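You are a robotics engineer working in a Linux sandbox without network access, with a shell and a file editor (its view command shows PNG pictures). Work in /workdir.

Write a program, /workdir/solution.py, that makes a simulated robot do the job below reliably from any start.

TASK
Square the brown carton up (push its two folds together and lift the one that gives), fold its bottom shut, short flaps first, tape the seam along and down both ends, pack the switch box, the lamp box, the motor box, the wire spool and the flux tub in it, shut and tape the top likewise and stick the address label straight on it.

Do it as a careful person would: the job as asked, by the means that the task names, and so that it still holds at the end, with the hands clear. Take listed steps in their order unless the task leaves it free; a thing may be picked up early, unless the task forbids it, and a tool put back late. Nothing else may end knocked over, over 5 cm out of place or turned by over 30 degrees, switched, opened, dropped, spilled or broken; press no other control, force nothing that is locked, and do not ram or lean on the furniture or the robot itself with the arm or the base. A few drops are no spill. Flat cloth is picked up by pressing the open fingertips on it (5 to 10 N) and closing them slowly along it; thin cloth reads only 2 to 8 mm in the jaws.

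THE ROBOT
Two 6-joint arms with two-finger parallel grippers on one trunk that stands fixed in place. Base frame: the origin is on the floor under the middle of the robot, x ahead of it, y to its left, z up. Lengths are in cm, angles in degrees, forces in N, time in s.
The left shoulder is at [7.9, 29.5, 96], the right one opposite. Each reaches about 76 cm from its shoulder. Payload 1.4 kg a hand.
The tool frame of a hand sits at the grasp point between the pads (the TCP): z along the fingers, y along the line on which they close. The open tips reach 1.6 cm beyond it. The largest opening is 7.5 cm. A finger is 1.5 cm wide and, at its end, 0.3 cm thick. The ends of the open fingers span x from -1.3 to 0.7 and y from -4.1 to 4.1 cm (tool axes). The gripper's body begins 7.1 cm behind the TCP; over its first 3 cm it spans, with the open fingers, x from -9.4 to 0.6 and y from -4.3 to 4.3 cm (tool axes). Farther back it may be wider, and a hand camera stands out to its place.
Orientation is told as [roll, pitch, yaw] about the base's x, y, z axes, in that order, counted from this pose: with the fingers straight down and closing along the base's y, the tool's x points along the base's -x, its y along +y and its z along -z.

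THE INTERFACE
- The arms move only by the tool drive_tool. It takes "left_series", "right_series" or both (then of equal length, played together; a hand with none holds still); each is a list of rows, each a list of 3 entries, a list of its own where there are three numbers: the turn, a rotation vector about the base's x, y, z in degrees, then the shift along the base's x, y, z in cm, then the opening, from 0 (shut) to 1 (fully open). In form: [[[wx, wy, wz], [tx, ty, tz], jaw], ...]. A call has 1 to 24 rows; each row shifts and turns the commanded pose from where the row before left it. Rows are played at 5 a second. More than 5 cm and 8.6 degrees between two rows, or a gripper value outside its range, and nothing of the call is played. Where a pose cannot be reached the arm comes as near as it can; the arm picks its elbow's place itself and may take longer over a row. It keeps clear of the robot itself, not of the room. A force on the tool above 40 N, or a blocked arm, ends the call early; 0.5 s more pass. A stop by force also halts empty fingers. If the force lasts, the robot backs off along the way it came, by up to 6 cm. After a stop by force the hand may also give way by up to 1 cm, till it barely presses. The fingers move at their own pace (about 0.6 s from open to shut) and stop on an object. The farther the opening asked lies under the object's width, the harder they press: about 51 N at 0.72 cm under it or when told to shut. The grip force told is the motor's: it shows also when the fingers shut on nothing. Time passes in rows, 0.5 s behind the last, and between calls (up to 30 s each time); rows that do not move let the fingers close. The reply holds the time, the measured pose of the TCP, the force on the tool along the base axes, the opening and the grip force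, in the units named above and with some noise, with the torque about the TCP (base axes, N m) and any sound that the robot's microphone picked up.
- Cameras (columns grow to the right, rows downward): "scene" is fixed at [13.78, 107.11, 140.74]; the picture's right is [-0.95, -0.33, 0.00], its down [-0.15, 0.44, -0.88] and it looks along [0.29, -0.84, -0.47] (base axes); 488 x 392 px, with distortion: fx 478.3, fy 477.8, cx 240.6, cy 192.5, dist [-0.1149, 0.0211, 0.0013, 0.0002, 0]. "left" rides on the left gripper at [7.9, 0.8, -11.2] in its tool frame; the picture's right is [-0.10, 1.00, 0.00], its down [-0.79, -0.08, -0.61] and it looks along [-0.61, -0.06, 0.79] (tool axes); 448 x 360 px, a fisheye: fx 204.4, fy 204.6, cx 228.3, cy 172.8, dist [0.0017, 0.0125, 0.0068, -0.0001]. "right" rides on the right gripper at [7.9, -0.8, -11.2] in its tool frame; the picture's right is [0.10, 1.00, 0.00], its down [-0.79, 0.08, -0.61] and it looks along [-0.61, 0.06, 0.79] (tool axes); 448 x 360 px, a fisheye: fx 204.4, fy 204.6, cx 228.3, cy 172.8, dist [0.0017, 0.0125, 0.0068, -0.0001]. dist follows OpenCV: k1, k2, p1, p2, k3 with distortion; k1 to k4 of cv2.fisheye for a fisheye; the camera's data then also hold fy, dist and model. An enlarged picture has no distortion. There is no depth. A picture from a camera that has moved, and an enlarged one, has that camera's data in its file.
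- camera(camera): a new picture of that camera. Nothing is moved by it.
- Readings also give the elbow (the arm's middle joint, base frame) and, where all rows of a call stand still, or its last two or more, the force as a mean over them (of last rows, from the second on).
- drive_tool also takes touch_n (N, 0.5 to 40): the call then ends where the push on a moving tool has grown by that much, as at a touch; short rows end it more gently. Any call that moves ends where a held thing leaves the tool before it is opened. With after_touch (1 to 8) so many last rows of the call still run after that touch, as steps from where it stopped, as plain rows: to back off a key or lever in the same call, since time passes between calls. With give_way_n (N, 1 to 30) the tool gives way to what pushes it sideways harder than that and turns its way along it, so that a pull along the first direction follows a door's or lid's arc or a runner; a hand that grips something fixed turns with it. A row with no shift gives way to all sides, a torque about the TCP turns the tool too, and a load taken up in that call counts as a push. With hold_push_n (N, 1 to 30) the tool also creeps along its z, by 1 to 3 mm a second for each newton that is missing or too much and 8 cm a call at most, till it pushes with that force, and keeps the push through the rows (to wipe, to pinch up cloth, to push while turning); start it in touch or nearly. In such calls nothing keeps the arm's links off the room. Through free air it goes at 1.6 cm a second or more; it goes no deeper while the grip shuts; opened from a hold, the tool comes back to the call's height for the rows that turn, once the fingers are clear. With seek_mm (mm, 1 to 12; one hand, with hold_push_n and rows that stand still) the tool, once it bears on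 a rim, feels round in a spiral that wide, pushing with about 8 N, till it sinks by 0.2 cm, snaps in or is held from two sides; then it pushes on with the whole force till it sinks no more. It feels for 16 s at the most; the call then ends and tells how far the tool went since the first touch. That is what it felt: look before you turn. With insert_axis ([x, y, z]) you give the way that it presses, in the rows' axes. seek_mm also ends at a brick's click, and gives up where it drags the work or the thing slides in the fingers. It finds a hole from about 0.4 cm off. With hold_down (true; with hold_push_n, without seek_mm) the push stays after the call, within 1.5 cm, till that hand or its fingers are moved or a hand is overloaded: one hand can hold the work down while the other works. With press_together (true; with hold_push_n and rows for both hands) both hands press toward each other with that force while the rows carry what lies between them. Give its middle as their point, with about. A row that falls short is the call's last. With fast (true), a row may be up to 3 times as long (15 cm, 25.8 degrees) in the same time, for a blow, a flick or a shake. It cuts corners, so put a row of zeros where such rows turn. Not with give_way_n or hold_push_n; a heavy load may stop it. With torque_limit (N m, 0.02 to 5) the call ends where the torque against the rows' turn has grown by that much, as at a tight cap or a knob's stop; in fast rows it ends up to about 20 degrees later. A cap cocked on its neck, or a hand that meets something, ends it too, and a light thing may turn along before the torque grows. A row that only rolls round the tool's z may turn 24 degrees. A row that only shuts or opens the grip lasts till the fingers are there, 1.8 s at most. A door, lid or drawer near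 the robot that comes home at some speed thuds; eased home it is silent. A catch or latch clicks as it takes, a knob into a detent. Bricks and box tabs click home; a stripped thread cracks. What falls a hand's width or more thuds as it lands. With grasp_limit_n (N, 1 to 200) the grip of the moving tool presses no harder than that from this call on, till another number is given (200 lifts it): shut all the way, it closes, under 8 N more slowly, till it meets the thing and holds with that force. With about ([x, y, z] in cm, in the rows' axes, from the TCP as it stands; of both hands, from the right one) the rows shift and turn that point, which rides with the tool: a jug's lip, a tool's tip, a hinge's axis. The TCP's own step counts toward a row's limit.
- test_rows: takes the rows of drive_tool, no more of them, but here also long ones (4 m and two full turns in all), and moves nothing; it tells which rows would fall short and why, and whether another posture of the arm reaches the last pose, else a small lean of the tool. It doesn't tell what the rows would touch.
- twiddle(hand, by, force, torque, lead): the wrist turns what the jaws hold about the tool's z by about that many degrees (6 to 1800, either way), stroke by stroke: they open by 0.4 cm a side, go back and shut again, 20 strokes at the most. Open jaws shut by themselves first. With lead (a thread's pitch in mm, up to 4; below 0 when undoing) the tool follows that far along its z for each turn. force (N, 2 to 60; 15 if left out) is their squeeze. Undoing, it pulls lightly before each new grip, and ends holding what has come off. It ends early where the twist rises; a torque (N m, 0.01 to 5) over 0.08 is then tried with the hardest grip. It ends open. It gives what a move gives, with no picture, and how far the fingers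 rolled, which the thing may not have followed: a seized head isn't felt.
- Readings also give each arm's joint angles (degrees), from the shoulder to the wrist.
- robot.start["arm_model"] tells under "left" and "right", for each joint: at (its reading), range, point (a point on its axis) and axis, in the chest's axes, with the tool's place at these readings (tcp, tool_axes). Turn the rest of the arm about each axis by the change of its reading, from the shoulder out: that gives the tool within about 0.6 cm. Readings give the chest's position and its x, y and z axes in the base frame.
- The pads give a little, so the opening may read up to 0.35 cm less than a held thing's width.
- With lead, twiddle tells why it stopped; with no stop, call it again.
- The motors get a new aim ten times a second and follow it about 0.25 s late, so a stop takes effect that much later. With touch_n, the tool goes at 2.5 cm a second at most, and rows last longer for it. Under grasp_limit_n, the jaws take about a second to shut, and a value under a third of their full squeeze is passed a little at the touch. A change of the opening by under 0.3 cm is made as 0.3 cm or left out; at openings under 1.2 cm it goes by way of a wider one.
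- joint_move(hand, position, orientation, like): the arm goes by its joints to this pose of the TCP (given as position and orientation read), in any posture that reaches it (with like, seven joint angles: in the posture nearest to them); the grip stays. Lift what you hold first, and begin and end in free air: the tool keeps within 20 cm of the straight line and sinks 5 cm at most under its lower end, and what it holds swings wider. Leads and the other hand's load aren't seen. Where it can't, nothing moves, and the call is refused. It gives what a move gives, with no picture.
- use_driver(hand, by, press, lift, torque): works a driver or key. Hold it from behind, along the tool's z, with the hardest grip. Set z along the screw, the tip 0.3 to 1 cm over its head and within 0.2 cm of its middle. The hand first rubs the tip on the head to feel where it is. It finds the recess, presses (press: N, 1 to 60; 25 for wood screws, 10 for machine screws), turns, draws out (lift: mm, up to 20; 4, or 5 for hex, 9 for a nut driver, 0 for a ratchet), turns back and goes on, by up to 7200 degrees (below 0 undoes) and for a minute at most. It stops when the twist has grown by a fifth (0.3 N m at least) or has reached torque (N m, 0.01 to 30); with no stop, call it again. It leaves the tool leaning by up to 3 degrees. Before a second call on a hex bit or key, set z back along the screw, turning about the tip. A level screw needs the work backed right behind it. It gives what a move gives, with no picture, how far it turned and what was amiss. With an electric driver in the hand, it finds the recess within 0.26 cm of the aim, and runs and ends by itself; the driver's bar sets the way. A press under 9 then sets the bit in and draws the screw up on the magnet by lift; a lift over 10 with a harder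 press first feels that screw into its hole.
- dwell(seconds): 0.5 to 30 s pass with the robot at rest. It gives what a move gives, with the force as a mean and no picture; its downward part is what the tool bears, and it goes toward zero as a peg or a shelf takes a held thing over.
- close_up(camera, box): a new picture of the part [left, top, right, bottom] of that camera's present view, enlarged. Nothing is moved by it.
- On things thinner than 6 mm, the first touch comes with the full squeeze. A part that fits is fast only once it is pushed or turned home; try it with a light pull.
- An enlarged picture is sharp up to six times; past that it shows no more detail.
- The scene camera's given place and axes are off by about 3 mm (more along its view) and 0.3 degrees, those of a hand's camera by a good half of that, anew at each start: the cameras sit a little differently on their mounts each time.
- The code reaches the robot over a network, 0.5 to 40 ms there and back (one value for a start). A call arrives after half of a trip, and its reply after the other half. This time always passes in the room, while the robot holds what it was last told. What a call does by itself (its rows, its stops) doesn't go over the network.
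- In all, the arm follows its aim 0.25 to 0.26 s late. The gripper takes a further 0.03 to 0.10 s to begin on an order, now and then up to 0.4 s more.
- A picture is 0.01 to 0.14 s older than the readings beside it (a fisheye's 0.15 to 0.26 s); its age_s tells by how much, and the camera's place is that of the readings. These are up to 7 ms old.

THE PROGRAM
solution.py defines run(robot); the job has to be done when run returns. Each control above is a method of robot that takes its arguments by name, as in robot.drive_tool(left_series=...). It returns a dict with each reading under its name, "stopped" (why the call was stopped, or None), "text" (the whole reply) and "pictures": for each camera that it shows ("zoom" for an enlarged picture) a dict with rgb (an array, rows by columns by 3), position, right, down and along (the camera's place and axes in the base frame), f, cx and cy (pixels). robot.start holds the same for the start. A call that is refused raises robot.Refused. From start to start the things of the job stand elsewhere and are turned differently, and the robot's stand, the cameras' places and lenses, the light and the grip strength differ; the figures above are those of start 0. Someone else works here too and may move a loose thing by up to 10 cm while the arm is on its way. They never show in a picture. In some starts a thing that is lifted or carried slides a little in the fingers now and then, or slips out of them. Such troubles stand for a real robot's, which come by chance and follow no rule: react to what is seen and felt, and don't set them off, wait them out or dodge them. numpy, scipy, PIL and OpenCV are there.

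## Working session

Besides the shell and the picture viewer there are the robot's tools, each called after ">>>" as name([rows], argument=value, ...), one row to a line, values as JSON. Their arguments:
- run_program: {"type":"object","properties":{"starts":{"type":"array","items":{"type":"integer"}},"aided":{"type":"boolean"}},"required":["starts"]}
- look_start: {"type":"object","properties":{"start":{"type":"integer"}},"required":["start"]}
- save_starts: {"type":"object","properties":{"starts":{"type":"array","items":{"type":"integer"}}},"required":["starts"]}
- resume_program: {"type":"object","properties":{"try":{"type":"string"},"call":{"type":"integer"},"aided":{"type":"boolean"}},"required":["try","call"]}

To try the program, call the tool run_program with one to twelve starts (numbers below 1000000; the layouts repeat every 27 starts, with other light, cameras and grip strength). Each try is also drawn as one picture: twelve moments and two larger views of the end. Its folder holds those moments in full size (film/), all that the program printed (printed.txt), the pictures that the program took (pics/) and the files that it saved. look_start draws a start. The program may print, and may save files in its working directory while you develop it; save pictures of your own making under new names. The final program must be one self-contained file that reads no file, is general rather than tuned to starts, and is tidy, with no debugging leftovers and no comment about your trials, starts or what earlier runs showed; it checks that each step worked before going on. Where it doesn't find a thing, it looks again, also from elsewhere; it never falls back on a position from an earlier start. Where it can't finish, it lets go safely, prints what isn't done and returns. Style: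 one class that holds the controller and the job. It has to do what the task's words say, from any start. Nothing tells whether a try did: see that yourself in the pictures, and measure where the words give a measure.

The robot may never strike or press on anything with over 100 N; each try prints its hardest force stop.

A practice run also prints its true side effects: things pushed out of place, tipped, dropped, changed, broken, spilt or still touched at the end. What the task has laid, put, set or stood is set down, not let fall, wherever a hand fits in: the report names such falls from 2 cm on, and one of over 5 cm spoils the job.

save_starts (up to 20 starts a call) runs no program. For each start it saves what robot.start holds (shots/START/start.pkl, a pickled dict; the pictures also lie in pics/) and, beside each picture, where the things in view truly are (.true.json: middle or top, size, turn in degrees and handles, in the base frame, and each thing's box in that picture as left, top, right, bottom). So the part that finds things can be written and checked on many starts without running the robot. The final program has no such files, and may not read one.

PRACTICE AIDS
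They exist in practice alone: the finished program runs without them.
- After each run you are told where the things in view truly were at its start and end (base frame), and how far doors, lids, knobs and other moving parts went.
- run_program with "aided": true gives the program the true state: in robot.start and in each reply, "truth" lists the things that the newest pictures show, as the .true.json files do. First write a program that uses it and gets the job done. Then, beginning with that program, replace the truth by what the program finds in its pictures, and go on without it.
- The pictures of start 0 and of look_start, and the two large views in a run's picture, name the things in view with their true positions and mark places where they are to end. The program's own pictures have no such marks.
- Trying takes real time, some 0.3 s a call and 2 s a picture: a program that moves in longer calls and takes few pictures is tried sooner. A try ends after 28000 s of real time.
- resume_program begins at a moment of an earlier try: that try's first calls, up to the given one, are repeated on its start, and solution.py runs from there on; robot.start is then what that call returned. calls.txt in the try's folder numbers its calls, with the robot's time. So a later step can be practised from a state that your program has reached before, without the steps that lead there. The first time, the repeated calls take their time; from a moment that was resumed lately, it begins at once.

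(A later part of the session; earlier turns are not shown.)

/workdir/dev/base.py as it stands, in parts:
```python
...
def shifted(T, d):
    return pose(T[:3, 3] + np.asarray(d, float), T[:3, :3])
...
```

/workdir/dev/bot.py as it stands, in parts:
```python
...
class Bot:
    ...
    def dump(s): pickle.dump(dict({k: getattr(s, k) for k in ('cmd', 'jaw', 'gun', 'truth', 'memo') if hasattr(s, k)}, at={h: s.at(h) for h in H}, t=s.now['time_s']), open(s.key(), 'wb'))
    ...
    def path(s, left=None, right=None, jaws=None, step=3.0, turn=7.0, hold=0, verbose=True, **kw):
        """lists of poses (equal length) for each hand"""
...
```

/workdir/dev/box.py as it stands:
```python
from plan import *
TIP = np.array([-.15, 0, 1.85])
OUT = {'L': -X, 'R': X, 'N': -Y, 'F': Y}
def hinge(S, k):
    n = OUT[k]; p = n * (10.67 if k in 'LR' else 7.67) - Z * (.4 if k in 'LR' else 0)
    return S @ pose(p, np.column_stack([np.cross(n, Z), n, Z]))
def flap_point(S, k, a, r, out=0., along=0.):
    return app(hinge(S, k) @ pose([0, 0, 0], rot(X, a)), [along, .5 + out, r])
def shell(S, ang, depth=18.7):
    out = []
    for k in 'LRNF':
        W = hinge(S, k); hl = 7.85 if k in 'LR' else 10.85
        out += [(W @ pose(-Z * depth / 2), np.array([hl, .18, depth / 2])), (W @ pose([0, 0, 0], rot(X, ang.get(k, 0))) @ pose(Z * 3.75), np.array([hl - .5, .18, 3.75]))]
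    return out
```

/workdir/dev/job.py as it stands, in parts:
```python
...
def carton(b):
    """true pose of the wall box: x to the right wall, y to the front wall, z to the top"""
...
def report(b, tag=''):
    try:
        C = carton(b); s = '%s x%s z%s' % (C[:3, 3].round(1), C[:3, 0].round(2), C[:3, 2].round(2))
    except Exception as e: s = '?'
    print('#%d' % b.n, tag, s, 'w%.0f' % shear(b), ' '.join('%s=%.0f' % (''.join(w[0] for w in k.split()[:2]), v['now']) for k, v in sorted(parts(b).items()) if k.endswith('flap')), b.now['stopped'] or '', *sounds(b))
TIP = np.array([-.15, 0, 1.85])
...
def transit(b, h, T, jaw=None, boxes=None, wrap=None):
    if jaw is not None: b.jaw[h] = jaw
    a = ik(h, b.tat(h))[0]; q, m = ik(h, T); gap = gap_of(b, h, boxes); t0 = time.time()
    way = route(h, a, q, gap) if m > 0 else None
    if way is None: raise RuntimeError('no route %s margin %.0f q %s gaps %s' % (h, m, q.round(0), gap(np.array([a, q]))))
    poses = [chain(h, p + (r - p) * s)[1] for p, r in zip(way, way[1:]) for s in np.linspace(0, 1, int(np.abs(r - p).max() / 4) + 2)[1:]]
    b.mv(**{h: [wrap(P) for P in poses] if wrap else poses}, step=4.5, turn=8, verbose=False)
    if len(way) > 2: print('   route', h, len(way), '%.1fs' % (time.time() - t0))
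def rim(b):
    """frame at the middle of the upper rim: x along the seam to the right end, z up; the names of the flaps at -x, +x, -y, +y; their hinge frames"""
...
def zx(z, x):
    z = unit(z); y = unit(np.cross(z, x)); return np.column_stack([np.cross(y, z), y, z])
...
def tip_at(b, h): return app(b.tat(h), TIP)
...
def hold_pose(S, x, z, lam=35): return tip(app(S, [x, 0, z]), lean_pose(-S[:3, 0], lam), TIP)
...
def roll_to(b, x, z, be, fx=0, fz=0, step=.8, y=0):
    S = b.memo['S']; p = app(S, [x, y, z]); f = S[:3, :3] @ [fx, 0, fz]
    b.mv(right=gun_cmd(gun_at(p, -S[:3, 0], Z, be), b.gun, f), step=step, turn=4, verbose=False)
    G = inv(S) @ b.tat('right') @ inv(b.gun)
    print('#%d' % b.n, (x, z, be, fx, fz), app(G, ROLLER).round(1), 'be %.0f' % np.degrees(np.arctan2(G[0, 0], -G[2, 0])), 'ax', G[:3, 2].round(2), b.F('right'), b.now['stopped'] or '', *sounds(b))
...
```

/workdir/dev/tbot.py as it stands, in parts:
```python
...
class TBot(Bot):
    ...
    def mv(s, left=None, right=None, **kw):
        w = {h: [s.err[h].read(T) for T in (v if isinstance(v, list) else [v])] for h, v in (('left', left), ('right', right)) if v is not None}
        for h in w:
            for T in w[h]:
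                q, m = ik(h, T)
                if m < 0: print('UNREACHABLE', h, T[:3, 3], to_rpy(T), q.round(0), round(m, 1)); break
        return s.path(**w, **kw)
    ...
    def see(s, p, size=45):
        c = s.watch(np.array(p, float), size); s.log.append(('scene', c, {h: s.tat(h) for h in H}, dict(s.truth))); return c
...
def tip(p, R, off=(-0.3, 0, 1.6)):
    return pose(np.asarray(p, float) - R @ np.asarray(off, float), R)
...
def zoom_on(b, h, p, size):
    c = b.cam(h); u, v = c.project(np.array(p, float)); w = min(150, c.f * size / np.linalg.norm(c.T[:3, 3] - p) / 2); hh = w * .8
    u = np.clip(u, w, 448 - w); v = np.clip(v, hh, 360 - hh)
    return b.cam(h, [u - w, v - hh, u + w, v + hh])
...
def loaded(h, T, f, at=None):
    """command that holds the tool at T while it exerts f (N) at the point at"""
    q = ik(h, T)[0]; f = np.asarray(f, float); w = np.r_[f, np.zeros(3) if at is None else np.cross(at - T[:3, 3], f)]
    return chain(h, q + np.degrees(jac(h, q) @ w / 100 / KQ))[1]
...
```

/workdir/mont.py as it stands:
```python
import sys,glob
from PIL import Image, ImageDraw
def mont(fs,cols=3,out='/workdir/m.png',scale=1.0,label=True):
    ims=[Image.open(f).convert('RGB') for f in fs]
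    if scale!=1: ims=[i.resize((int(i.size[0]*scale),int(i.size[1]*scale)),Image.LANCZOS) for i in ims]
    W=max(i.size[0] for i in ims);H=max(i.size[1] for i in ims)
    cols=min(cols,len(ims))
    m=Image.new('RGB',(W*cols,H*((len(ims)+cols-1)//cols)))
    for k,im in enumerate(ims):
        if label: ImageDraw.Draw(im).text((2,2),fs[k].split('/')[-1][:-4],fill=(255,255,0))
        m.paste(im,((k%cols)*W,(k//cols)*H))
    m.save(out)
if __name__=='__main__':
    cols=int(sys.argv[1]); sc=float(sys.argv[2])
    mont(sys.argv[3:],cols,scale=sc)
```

View /workdir/runs/068_start1/film.png

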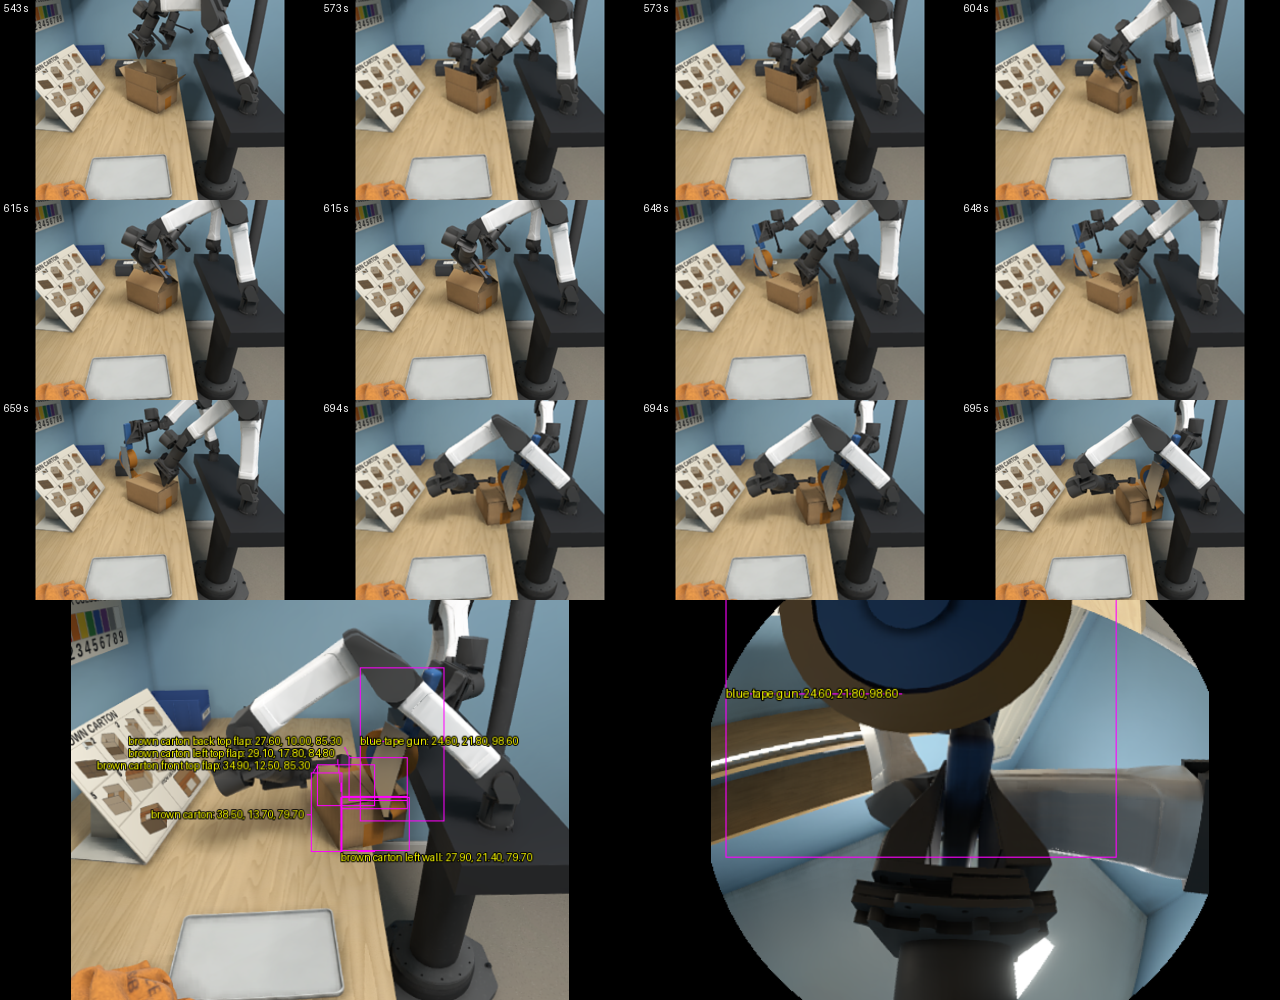

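```bash
cd /workdir; cat >> dev/job.py <<'E'
def tape2(b):
    S = b.memo['S']
    for k in ((12.05, -.5, -20, -3, 0), (12.05, 2.0, -20, -2, 0), (9.2, 2.0, -20, 0, 0), (9.2, 1.3, -20, 0, -3), (9.2, 1.3, -20, 0, -7), (6.5, 1.3, -20, 0, -7), (4, 1.3, -20, 0, -7), (.5, 1.3, -20, 0, -7)): roll_to(b, *k)
    report(b); b.see(S[:3, 3], 40)
    T = hold_pose(S, -8, 0); b.mv(left=[T, shifted(T, Z * 3)], step=1, verbose=False); report(b, 'left up')
    b.memo['S'] = S = rim(b)[0]
    R2 = S[:3, :3] @ zx([.43, -.75, -.5], [-.77, -.6, .22]); P = lambda y, z: tip(app(S, [-1, y, z]), R2, TIP)
    transit(b, 'left', P(6.5, 3), jaw=0)
    b.mv(left=loaded('left', P(5.7, .1), -Z * 14, app(S, [-1, 5.7, 0])), step=1, verbose=False); report(b, 'hold2'); b.memo['S'] = S = rim(b)[0]
    for k in ((-2, 1.3, -5, 0, -7), (-5, 1.3, 15, 0, -7), (-8, 1.3, 30, 0, -7), (-10.2, 1.3, 45, 0, -6), (-11.2, 1.3, 48, 0, -2), (-13, 1, 50, 0, 0), (-13, -1, 52, 0, 0), (-12.1, -1, 52, 5, 0), (-12.1, -3, 52, 5, 0), (-12.1, -5.6, 52, 5, 0)): roll_to(b, *k)
    report(b)
    for be in (44, 36, 28, 20):
        roll_to(b, -12.1, -5.6, be, 5, 0)
        if 'snap' in b.now['text']: break
    roll_to(b, -16, -5, be, 0, 0); b.mv(left=[P(5.7, .1), P(6.5, 4)], verbose=False); roll_to(b, -17, 4, be, 0, 0, step=2); report(b, 'taped'); b.see(S[:3, 3], 40)
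E
cat > solution.py <<'E'
import sys; sys.path.insert(0,'/workdir/dev')
from pack import *
def run(robot):
    b=TBot(robot,1)
    b.pic('scene'); tape2(b)
    b.dump()
E
```

```text
(no output)
```

>>> resume_program(try="068_start1", call=409, aided=true)

```text
start 1: the program ran to its end; ended at 696 s after 29 calls; force stops 0; side effects: parcel goods was pushed out of place; parcel front top is still touched; parcel gun is still touched; picture: runs/069_start1/film.png
truly, at the start (base frame, cm): brown carton middle [52.3, 15.6, 74.2], turned -91.0 degrees; switch box middle [48.6, 40.3, 75.6], turned -82.0 degrees; brown carton inside top [47.3, 15.6, 81.8], turned -91.0 degrees; lamp box middle [56.7, 44.7, 75.7], turned 7.0 degrees; motor box middle [56.8, 37.1, 76.1], turned 2.0 degrees; wire spool middle [40.8, 43.7, 75.8], turned 95.0 degrees; flux tub middle [41.6, 35.7, 76.3], turned -85.0 degrees; address label middle [60.3, -36.1, 81.5], turned -87.0 degrees; brown carton back bottom flap middle [42.8, 0.7, 75.1], turned to 0.0 degrees (shut 90.0, open 0.0); brown carton front bottom flap middle [42.9, 15.7, 74.2], turned to 0.0 degrees (shut 90.0, open 0.0); brown carton left bottom flap middle [43.3, 18.7, 74.8], turned to 0.0 degrees (shut 90.0, open 0.0); brown carton back wall middle [52.1, 0.6, 75.1], turned to 178.0 degrees (shut 90.0, open 0.0); brown carton left wall middle [52.3, 18.6, 74.8], turned to 2.0 degrees (shut 90.0, open 0.0); order tray middle [49.1, 40.3, 74.6], turned -85.0 degrees; blue tape gun middle [51.7, -18.1, 76.9], turned 11.0 degrees; brown carton back top flap middle [61.5, 0.5, 75.1], turned to 0.0 degrees (shut 90.0, open 0.0)
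truly, at the end (base frame, cm): brown carton middle [49.0, 8.8, 81.8], turned -40.0 degrees; address label middle [60.3, -36.1, 81.5], turned -87.0 degrees; brown carton front top flap middle [46.0, 5.3, 86.8], turned to 90.3 degrees (shut 90.0, open 0.0); blue tape gun middle [25.8, 16.8, 102.4], turned -35.0 degrees; brown carton left top flap middle [38.4, 6.8, 85.8], turned to 91.0 degrees (shut 90.0, open 0.0); brown carton back top flap middle [41.2, -0.6, 85.8], turned to 90.3 degrees (shut 90.0, open 0.0); brown carton front bottom flap middle [47.1, 6.4, 75.8], turned to 90.0 degrees (shut 90.0, open 0.0); brown carton left wall middle [36.0, 9.7, 80.7], turned to 89.4 degrees (shut 90.0, open 0.0); brown carton back wall middle [39.3, -3.0, 79.8], turned to 90.6 degrees (shut 90.0, open 0.0); carton leaflet middle [83.6, 8.2, 87.3], turned -95.0 degrees; order tray middle [49.2, 51.7, 74.6], turned -84.0 degrees
truly, parts that move: brown carton back bottom flap turns from 90 (shut) to 0 (open) degrees: 0 at the start, 0 to 90 on the way, 90 at the end; brown carton front bottom flap turns from 90 (shut) to 0 (open) degrees: 0 at the start, 0 to 90 on the way, 90 at the end; brown carton left bottom flap turns from 90 (shut) to 0 (open) degrees: 0 at the start, 0 to 0 on the way, 0 at the end; brown carton back wall turns from 90 (shut) to 0 (open) degrees: 178 at the start, 90.6 to 178 on the way, 90.6 at the end; brown carton left wall turns from 90 (shut) to 0 (open) degrees: 2 at the start, 2 to 89.4 on the way, 89.4 at the end; brown carton back top flap turns from 90 (shut) to 0 (open) degrees: 0 at the start, 0 to 90.4 on the way, 90.3 at the end; brown carton front top flap turns from 90 (shut) to 0 (open) degrees: 50.2 at the start, 50.2 to 90.4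 on the way, 90.3 at the end; brown carton left top flap turns from 90 (shut) to 0 (open) degrees: 91 at the start, 91 to 91.2 on the way, 91 at the end
[ 3.  -2.  -4.5] 
#3 (12.05, 2.0, -20, -2, 0) [10.2 -0.4  1.7] be -23 ax [ 0.03 -1.    0.02] [-4.9  0.  -4.6] 
#4 (9.2, 2.0, -20, 0, 0) [9.6 0.2 2.1] be -20 ax [-0. -1. -0.] [ 4.   0.6 -3.8] 
#5 (9.2, 1.3, -20, 0, -3) [9.7 0.2 1.6] be -19 ax [-0.   -1.   -0.01] [-3.6 -1.4 -0.3] 
#6 (9.2, 1.3, -20, 0, -7) [9.8 0.3 1.5] be -19 ax [-0.   -1.   -0.01] [4.7 0.4 3.1]  heard: rip
#7 (6.5, 1.3, -20, 0, -7) [8.  0.6 1.5] be -18 ax [-0.02 -1.   -0.02] [2.6 0.  2.8]  heard: rip
#8 (4, 1.3, -20, 0, -7) [5.8 0.8 1.5] be -17 ax [-0.02 -1.   -0.02] [3.3 0.2 2.3]  heard: rip
#9 (0.5, 1.3, -20, 0, -7) [2.2 0.7 1.5] be -18 ax [-0.01 -1.   -0.03] [3.2 0.2 2.6]  heard: rip
#9  [43.8  2.6 79.7] x[ 0.78 -0.62  0.  ] z[-0.  0.  1.] w89 bb=90 bt=90 ft=90 lt=91  heard: rip
#12 left up [43.8  2.6 79.7] x[ 0.78 -0.62  0.  ] z[-0.  0.  1.] w89 bb=90 bt=90 fb=90 ft=90 lt=91 
   route left 3 12.2s
#14 hold2 [43.8  2.6 79.7] x[ 0.78 -0.62  0.  ] z[-0.  0.  1.] w89 bb=90 bt=90 fb=90 ft=90 lt=91 
#15 (-2, 1.3, -5, 0, -7) [-0.8  0.6  1.5] be -3 ax [-0.01 -1.   -0.02] [1.6 0.1 1.3]  heard: rip, rip
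#16 (-5, 1.3, 15, 0, -7) [-4.2  0.4  1.5] be 16 ax [-0.01 -1.   -0.01] [2.8 1.6 3.1]  heard: rip, rip
#17 (-8, 1.3, 30, 0, -7) [-7.4 -0.   1.5] be 31 ax [-0.01 -1.   -0.01] [1.7 0.9 3.3]  heard: rip
#18 (-10.2, 1.3, 45, 0, -6) [-9.8 -0.1  1.5] be 45 ax [-0.01 -1.   -0.01] [1.8 1.  0.8]  heard: rip, rip
#19 (-11.2, 1.3, 48, 0, -2) [-11.6  -0.1   0.9] be 47 ax [ 0.01 -1.   -0.  ] [-1.1 -3.1 -3.1] 
#20 (-13, 1, 50, 0, 0) [-13.2   0.1   1. ] be 49 ax [ 0.01 -1.   -0.01] [-0.2 -2.8 -2.6] 
#21 (-13, -1, 52, 0, 0) [-13.3   0.3  -0.9] be 51 ax [-0.   -1.   -0.01] [ 0.8 -0.8 -1.5] 
#22 (-12.1, -1, 52, 5, 0) [-11.8  -0.2  -0.9] be 52 ax [-0.01 -1.   -0.  ] [-4.8  6.8 -4.8]  heard: rip
#23 (-12.1, -3, 52, 5, 0) [-11.8  -0.1  -2.3] be 52 ax [-0.01 -1.   -0.01] [-3.2  5.8 -3. ]  heard: rip
#24 (-12.1, -5.6, 52, 5, 0) [-11.8   0.1  -4.9] be 52 ax [-0.01 -1.   -0.02] [-4.2  3.8 -2.1]  heard: rip
#24  [43.8  2.6 79.7] x[ 0.78 -0.62  0.  ] z[-0.  0.  1.] w89 bb=90 bt=90 fb=90 ft=90 lt=91  heard: rip
#25 (-12.1, -5.6, 44, 5, 0) [-11.8   0.1  -5.4] be 44 ax [-0.02 -1.   -0.01] [-4.1  4.3 -7.5]  heard: snap, rip
#26 (-16, -5, 44, 0, 0) [-16.2   0.2  -4.9] be 43 ax [-0.   -1.   -0.01] [ 0.8 -1.9 -4. ] 
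#28 (-17, 4, 44, 0, 0) [-17.1   0.1   3.8] be 43 ax [ 0.   -1.   -0.01] [ 0.1 -0.2 -6.7]  heard: snap
#28 taped [44.2  2.9 80.8] x[ 0.77 -0.64  0.01] z[-0.09 -0.1   0.99] w89 bb=90 bt=90 fb=90 ft=90 lt=91  heard: snap
```

```bash
cd /workdir; ls runs/069_start1/pics/*.png; python3 mont.py 2 1.3 $(ls runs/069_start1/pics/*zoom.png | tail -2); tail -8 runs/069_start1/calls.txt
```

```text
runs/069_start1/pics/493_scene.png
runs/069_start1/pics/502_scene.png
runs/069_start1/pics/503_zoom.png
runs/069_start1/pics/522_zoom.png
431 686.0 s drive_tool
432 687.1 s drive_tool
433 688.5 s drive_tool
434 690.0 s drive_tool
435 692.5 s drive_tool
436 694.1 s drive_tool
437 695.6 s drive_tool
438 695.7 s close_up
```

View /workdir/m.png

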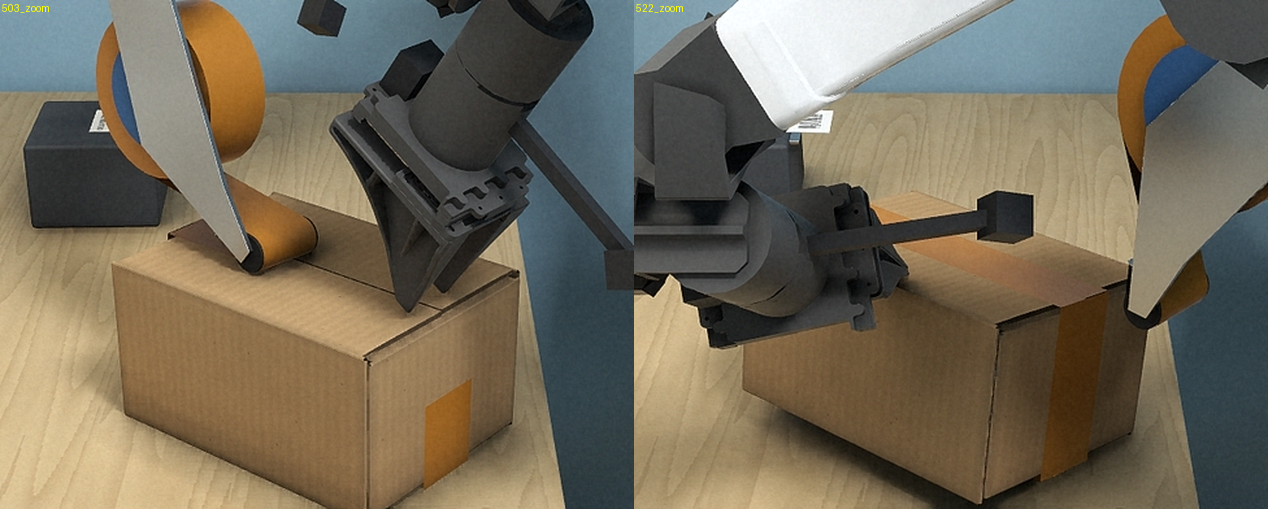

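```bash
cd /workdir; cat > solution.py <<'E'
import sys; sys.path.insert(0,'/workdir/dev')
from pack import *
def run(robot):
    b=TBot(robot,1); S=b.memo['S']
    b.pic('scene'); print(app(inv(S),tip_at(b,'left')), b.F('left')); report(b)
    zoom_on(b,'left',tip_at(b,'left'),8); b.see(tip_at(b,'left'),20)
    roll_to(b,-17,4,44,0,0,step=2); report(b)
    T=b.tat('left')
    for d in (0,1,2,3,4):
        b.mv(left=shifted(T,-T[:3,2]*d),verbose=False); print(app(inv(S),tip_at(b,'left')), b.F('left')); report(b)
    zoom_on(b,'left',tip_at(b,'left'),12); b.see(S[:3,3],40)
    b.dump()
E
```

```text
(no output)
```

>>> resume_program(try="069_start1", call=435, aided=true)

```text
start 1: the program ran to its end; ended at 699 s after 14 calls; force stops 0; side effects: parcel goods was pushed out of place; parcel front top is still touched; parcel gun is still touched; picture: runs/070_start1/film.png
truly, at the start (base frame, cm): brown carton middle [52.3, 15.6, 74.2], turned -91.0 degrees; switch box middle [48.6, 40.3, 75.6], turned -82.0 degrees; brown carton inside top [47.3, 15.6, 81.8], turned -91.0 degrees; lamp box middle [56.7, 44.7, 75.7], turned 7.0 degrees; motor box middle [56.8, 37.1, 76.1], turned 2.0 degrees; wire spool middle [40.8, 43.7, 75.8], turned 95.0 degrees; flux tub middle [41.6, 35.7, 76.3], turned -85.0 degrees; address label middle [60.3, -36.1, 81.5], turned -87.0 degrees; brown carton back bottom flap middle [42.8, 0.7, 75.1], turned to 0.0 degrees (shut 90.0, open 0.0); brown carton front bottom flap middle [42.9, 15.7, 74.2], turned to 0.0 degrees (shut 90.0, open 0.0); brown carton left bottom flap middle [43.3, 18.7, 74.8], turned to 0.0 degrees (shut 90.0, open 0.0); brown carton back wall middle [52.1, 0.6, 75.1], turned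 to 178.0 degrees (shut 90.0, open 0.0); brown carton left wall middle [52.3, 18.6, 74.8], turned to 2.0 degrees (shut 90.0, open 0.0); order tray middle [49.1, 40.3, 74.6], turned -85.0 degrees; blue tape gun middle [51.7, -18.1, 76.9], turned 11.0 degrees; brown carton back top flap middle [61.5, 0.5, 75.1], turned to 0.0 degrees (shut 90.0, open 0.0)
truly, at the end (base frame, cm): brown carton middle [48.9, 12.3, 80.7], turned -39.0 degrees; address label middle [60.3, -36.1, 81.5], turned -87.0 degrees; brown carton front top flap middle [46.3, 9.1, 86.0], turned to 90.3 degrees (shut 90.0, open 0.0); blue tape gun middle [25.8, 16.8, 102.2], turned -35.0 degrees; brown carton left top flap middle [38.6, 10.4, 85.3], turned to 90.9 degrees (shut 90.0, open 0.0); brown carton back top flap middle [41.5, 3.0, 85.5], turned to 90.3 degrees (shut 90.0, open 0.0); brown carton left wall middle [35.8, 13.0, 80.2], turned to 89.4 degrees (shut 90.0, open 0.0); brown carton front bottom flap middle [46.7, 9.6, 74.9], turned to 90.0 degrees (shut 90.0, open 0.0); brown carton back wall middle [39.4, 0.3, 79.7], turned to 90.6 degrees (shut 90.0, open 0.0); carton leaflet middle [83.6, 8.2, 87.3], turned -95.0 degrees; order tray middle [49.2, 51.7, 74.6], turned -84.0 degrees
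truly, parts that move: brown carton back bottom flap turns from 90 (shut) to 0 (open) degrees: 0 at the start, 0 to 0 on the way, 0 at the end; brown carton front bottom flap turns from 90 (shut) to 0 (open) degrees: 0 at the start, 0 to 90 on the way, 90 at the end; brown carton left bottom flap turns from 90 (shut) to 0 (open) degrees: 0 at the start, 0 to 0 on the way, 0 at the end; brown carton back wall turns from 90 (shut) to 0 (open) degrees: 178 at the start, 90.6 to 178 on the way, 90.6 at the end; brown carton left wall turns from 90 (shut) to 0 (open) degrees: 2 at the start, 2 to 89.4 on the way, 89.4 at the end; brown carton back top flap turns from 90 (shut) to 0 (open) degrees: 0 at the start, 0 to 90.4 on the way, 90.3 at the end; brown carton left top flap turns from 90 (shut) to 0 (open) degrees: 91 at the start, 90.9 to 91.2 on the way, 90.9 at the end; brown carton front top flap turns from 90 (shut) to 0 (open) degrees: 90.4 at the start, 90.3 to 90.4 on the way, 90.3 at the end
STATE nearest 2 0.04414213562372499
[-1.57  6.6  -0.49] [-0.5  2.7 14.4]
#1  [43.8  2.5 79.7] x[ 0.78 -0.62 -0.  ] z[0. 0. 1.] w89 bt=90 ft=90 lt=91 rt=91 
#6 (-17, 4, 44, 0, 0) [-17.    0.2   3.6] be 43 ax [ 0.   -1.   -0.01] [-0.1  1.6 -7.5]  heard: snap
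#6  [43.8  2.6 79.7] x[ 0.78 -0.62  0.  ] z[-0. -0.  1.] w89 bt=90 fb=90 ft=90 lt=91 rt=91  heard: snap
[-1.57  6.47  0.04] [-0.8 -0.2  0. ]
#7  [43.8  2.6 79.7] x[ 0.78 -0.62 -0.  ] z[-0. -0.  1.] w89 bt=90 fb=90 ft=90 lt=91 rt=91 
[-2.16  6.96  0.04] [-5.7 -1.8 -0.7]
#8  [43.4  3.1 79.7] x[ 0.78 -0.63 -0.  ] z[-0. -0.  1.] w89 bt=90 fb=90 ft=90 lt=91 rt=91 
[-2.84  7.87  0.17] [-9.  -1.7 -0.9]
#9  [43.6  4.3 79.8] x[ 0.78 -0.63  0.  ] z[-0.01 -0.01  1.  ] w89 bt=90 fb=90 ft=90 lt=91 rt=91 
[-3.25  8.63  0.54] [-5.4 -1.9 -1.2]
#10  [43.8  5.2 80. ] x[ 0.78 -0.63  0.  ] z[-0.02 -0.03  1.  ] w89 bt=90 fb=90 ft=90 lt=91 rt=91 
[-3.66  9.47  1.02] [-4.1 -1.1 -1.2]
#11  [44.1  6.3 80.2] x[ 0.78 -0.63 -0.  ] z[-0.04 -0.05  1.  ] w89 bt=90 fb=90 ft=90 lt=91 rt=91
```

```bash
cd /workdir; ls runs/070_start1/pics/*.png; python3 mont.py 2 1.2 $(ls runs/070_start1/pics/*zoom.png | tail -4)
```

```text
runs/070_start1/pics/521_scene.png
runs/070_start1/pics/522_left.png
runs/070_start1/pics/523_zoom.png
runs/070_start1/pics/524_scene.png
runs/070_start1/pics/525_zoom.png
runs/070_start1/pics/532_left.png
runs/070_start1/pics/533_zoom.png
runs/070_start1/pics/534_zoom.png
```

View /workdir/m.png

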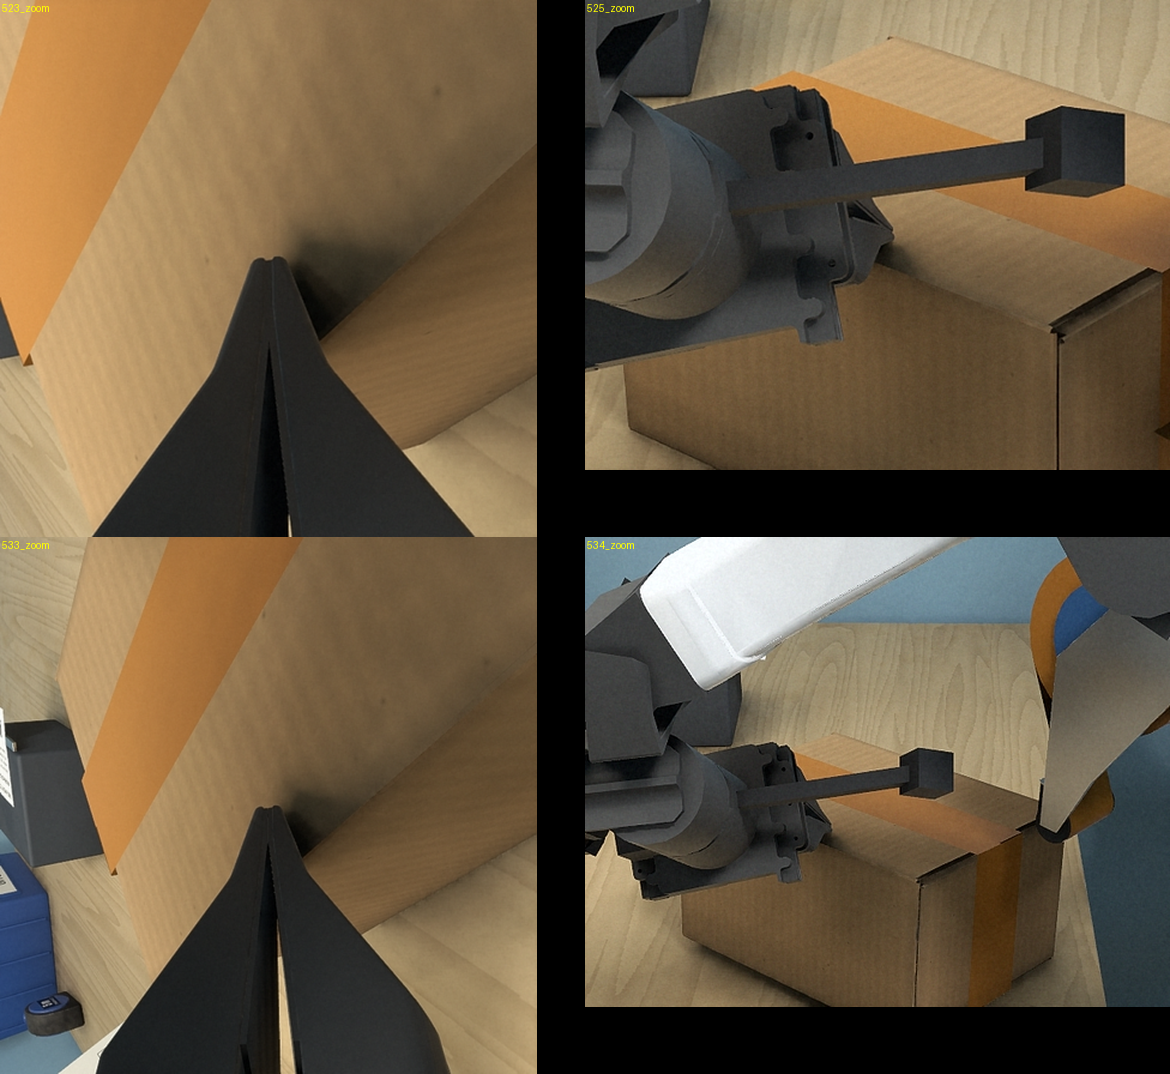

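```bash
cd /workdir; cat > solution.py <<'E'
import sys; sys.path.insert(0,'/workdir/dev')
from pack import *
def run(robot):
    b=TBot(robot,1); S=b.memo['S']; b.pic('scene')
    roll_to(b,.5,4,-20,0,0)
    for name,R2,jaw,fs in (('two open',zx([.35,-.65,-.67],[-.32,.59,-.74]),.3,(10,14,20)),('two shut',zx([.35,-.65,-.67],[-.32,.59,-.74]),0,(10,14,20)),('one',zx([.43,-.75,-.5],[-.77,-.6,.22]),0,(6,8,10,12,14,18))):
        R2=S[:3,:3]@R2; P=lambda y,z: tip(app(S,[-4,y,z]),R2,TIP); print(name,R2[:,1],ik('left',P(5.7,0)))
        transit(b,'left',P(5.7,3),jaw=jaw)
        for f in fs:
            b.mv(left=loaded('left',P(5.7,.5),-Z*f,app(S,[-4,5.7,0])),step=1,hold=15,verbose=False); a=app(inv(S),tip_at(b,'left')); F=b.F('left')
            b.mv(left=P(5.7,.5),step=1,verbose=False); c=app(inv(S),tip_at(b,'left'))
            b.mv(left=P(5.7,2.5),step=1,verbose=False); C=carton(b); print(f,a,F,c,app(inv(S),tip_at(b,'left')),C[:3,3],C[:3,2])
            if C[2,2]<.998: b.dump(); return
    b.dump()
E
```

```text
(no output)
```

>>> resume_program(try="069_start1", call=421, aided=true)

```text
start 1: the program ran to its end; ended at 777 s after 46 calls; force stops 0; side effects: parcel goods was pushed out of place; parcel front top is still touched; parcel gun is still touched; picture: runs/071_start1/film.png
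truly, at the start (base frame, cm): brown carton middle [52.3, 15.6, 74.2], turned -91.0 degrees; switch box middle [48.6, 40.3, 75.6], turned -82.0 degrees; brown carton inside top [47.3, 15.6, 81.8], turned -91.0 degrees; lamp box middle [56.7, 44.7, 75.7], turned 7.0 degrees; motor box middle [56.8, 37.1, 76.1], turned 2.0 degrees; wire spool middle [40.8, 43.7, 75.8], turned 95.0 degrees; flux tub middle [41.6, 35.7, 76.3], turned -85.0 degrees; address label middle [60.3, -36.1, 81.5], turned -87.0 degrees; brown carton back bottom flap middle [42.8, 0.7, 75.1], turned to 0.0 degrees (shut 90.0, open 0.0); brown carton front bottom flap middle [42.9, 15.7, 74.2], turned to 0.0 degrees (shut 90.0, open 0.0); brown carton left bottom flap middle [43.3, 18.7, 74.8], turned to 0.0 degrees (shut 90.0, open 0.0); brown carton back wall middle [52.1, 0.6, 75.1], turned to 178.0 degrees (shut 90.0, open 0.0); brown carton left wall middle [52.3, 18.6, 74.8], turned to 2.0 degrees (shut 90.0, open 0.0); order tray middle [49.1, 40.3, 74.6], turned -85.0 degrees; blue tape gun middle [51.7, -18.1, 76.9], turned 11.0 degrees; brown carton back top flap middle [61.5, 0.5, 75.1], turned to 0.0 degrees (shut 90.0, open 0.0)
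truly, at the end (base frame, cm): brown carton middle [48.6, 8.2, 81.0], turned -39.0 degrees; brown carton front top flap middle [45.9, 4.9, 86.2], turned to 90.0 degrees (shut 90.0, open 0.0); brown carton left top flap middle [38.2, 6.3, 85.4], turned to 90.9 degrees (shut 90.0, open 0.0); blue tape gun middle [51.6, -3.6, 100.2], turned 136.0 degrees; brown carton left wall middle [35.5, 9.0, 80.3], turned to 89.4 degrees (shut 90.0, open 0.0); brown carton back top flap middle [41.1, -1.1, 85.6], turned to 89.8 degrees (shut 90.0, open 0.0); brown carton back wall middle [39.0, -3.7, 79.7], turned to 90.6 degrees (shut 90.0, open 0.0); carton leaflet middle [83.6, 8.2, 87.3], turned -95.0 degrees; order tray middle [49.2, 51.7, 74.6], turned -84.0 degrees
truly, parts that move: brown carton back bottom flap turns from 90 (shut) to 0 (open) degrees: 0 at the start, 0 to 0 on the way, 0 at the end; brown carton front bottom flap turns from 90 (shut) to 0 (open) degrees: 0 at the start, 0 to 0 on the way, 0 at the end; brown carton left bottom flap turns from 90 (shut) to 0 (open) degrees: 0 at the start, 0 to 0 on the way, 0 at the end; brown carton back wall turns from 90 (shut) to 0 (open) degrees: 178 at the start, 90.6 to 178 on the way, 90.6 at the end; brown carton left wall turns from 90 (shut) to 0 (open) degrees: 2 at the start, 2 to 89.4 on the way, 89.4 at the end; brown carton back top flap turns from 90 (shut) to 0 (open) degrees: 0 at the start, 0 to 90.4 on the way, 89.8 at the end; brown carton left top flap turns from 90 (shut) to 0 (open) degrees: 91 at the start, 90.9 to 91.3 on the way, 90.9 at the end; brown carton front top flap turns from 90 (shut) to 0 (open) degrees: 90.4 at the start, 90 to 90.4 on the way, 90 at the end
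STATE nearest 23 0.7407751711962213
#2 (0.5, 4, -20, 0, 0) [1.  0.2 3.8] be -19 ax [-0.   -1.   -0.01] [ 1.6  0.5 -5.8]  heard: rip
two open [ 0.98 -0.18 -0.  ] (array([ 13.79,  35.47,  89.74,  50.8 ,  42.35, -84.49]), np.float64(33.512419007534774))
   route left 3 8.5s
10 [-4.53  6.08  0.11] [-0.5 -0.6  9.3] [-4.11  5.75  0.46] [-4.23  5.73  1.99] [43.79  2.55 79.7 ] [0. 0. 1.]
14 [-4.72  6.21  0.02] [ 0.7  0.1 13.7] [-4.22  5.73  0.41] [-4.17  5.81  2.15] [43.79  2.55 79.7 ] [0. 0. 1.]
20 [-5.4   6.28 -0.1 ] [-1.   1.1 20. ] [-4.1   5.82  0.47] [-4.17  5.82  2.11] [43.79  2.55 79.7 ] [0. 0. 1.]
two shut [ 0.98 -0.18 -0.  ] (array([ 13.79,  35.47,  89.74,  50.8 ,  42.35, -84.49]), np.float64(33.512419007534774))
10 [-4.33  5.98  0.13] [0.3 0.5 9.5] [-4.07  5.69  0.48] [-4.16  5.66  2.15] [43.79  2.55 79.7 ] [0. 0. 1.]
14 [-4.46  6.33  0.02] [-0.6 -0.1 14.1] [-4.17  5.78  0.48] [-4.07  5.75  2.15] [43.79  2.55 79.7 ] [0. 0. 1.]
20 [-5.44  6.26 -0.12] [ 0.   0.8 21.5] [-4.16  5.75  0.72] [-4.2   5.83  2.03] [43.79  2.55 79.7 ] [0. 0. 1.]
one [-0.18  0.52 -0.84] (array([ 6.07, 52.4 , 77.46, 54.55, 30.14,  9.92]), np.float64(28.14178464027576))
   route left 3 9.7s
6 [-4.39  6.03 -0.1 ] [0.5 0.8 5.3] [-4.2   5.75  0.35] [-4.17  5.68  2.15] [43.79  2.55 79.7 ] [0. 0. 1.]
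8 [-4.51  6.11 -0.21] [-1.2  0.9  7.3] [-4.18  5.72  0.45] [-4.15  5.64  2.09] [43.79  2.55 79.7 ] [0. 0. 1.]
10 [-4.47  6.14 -0.26] [-1.1 -0.3  9.1] [-4.11  5.71  0.44] [-4.02  5.77  2.17] [43.8   2.55 79.7 ] [-0. -0.  1.]
12 [-4.51  6.25 -0.34] [-1.2  1.4 11.2] [-4.15  5.79  0.42] [-4.13  5.73  2.21] [43.8   2.55 79.7 ] [-0. -0.  1.]
14 [-4.61  6.28 -0.39] [ 0.   1.3 13.8] [-4.05  5.76  0.58] [-4.24  5.68  2.14] [43.8   2.55 79.7 ] [-0. -0.  1.]
18 [-4.7   6.37 -0.57] [-0.5  3.7 19.6] [-4.58  5.76  0.06] [-4.43  5.55  1.26] [43.79  2.25 80.32] [-0.05 -0.06  1.  ]
```

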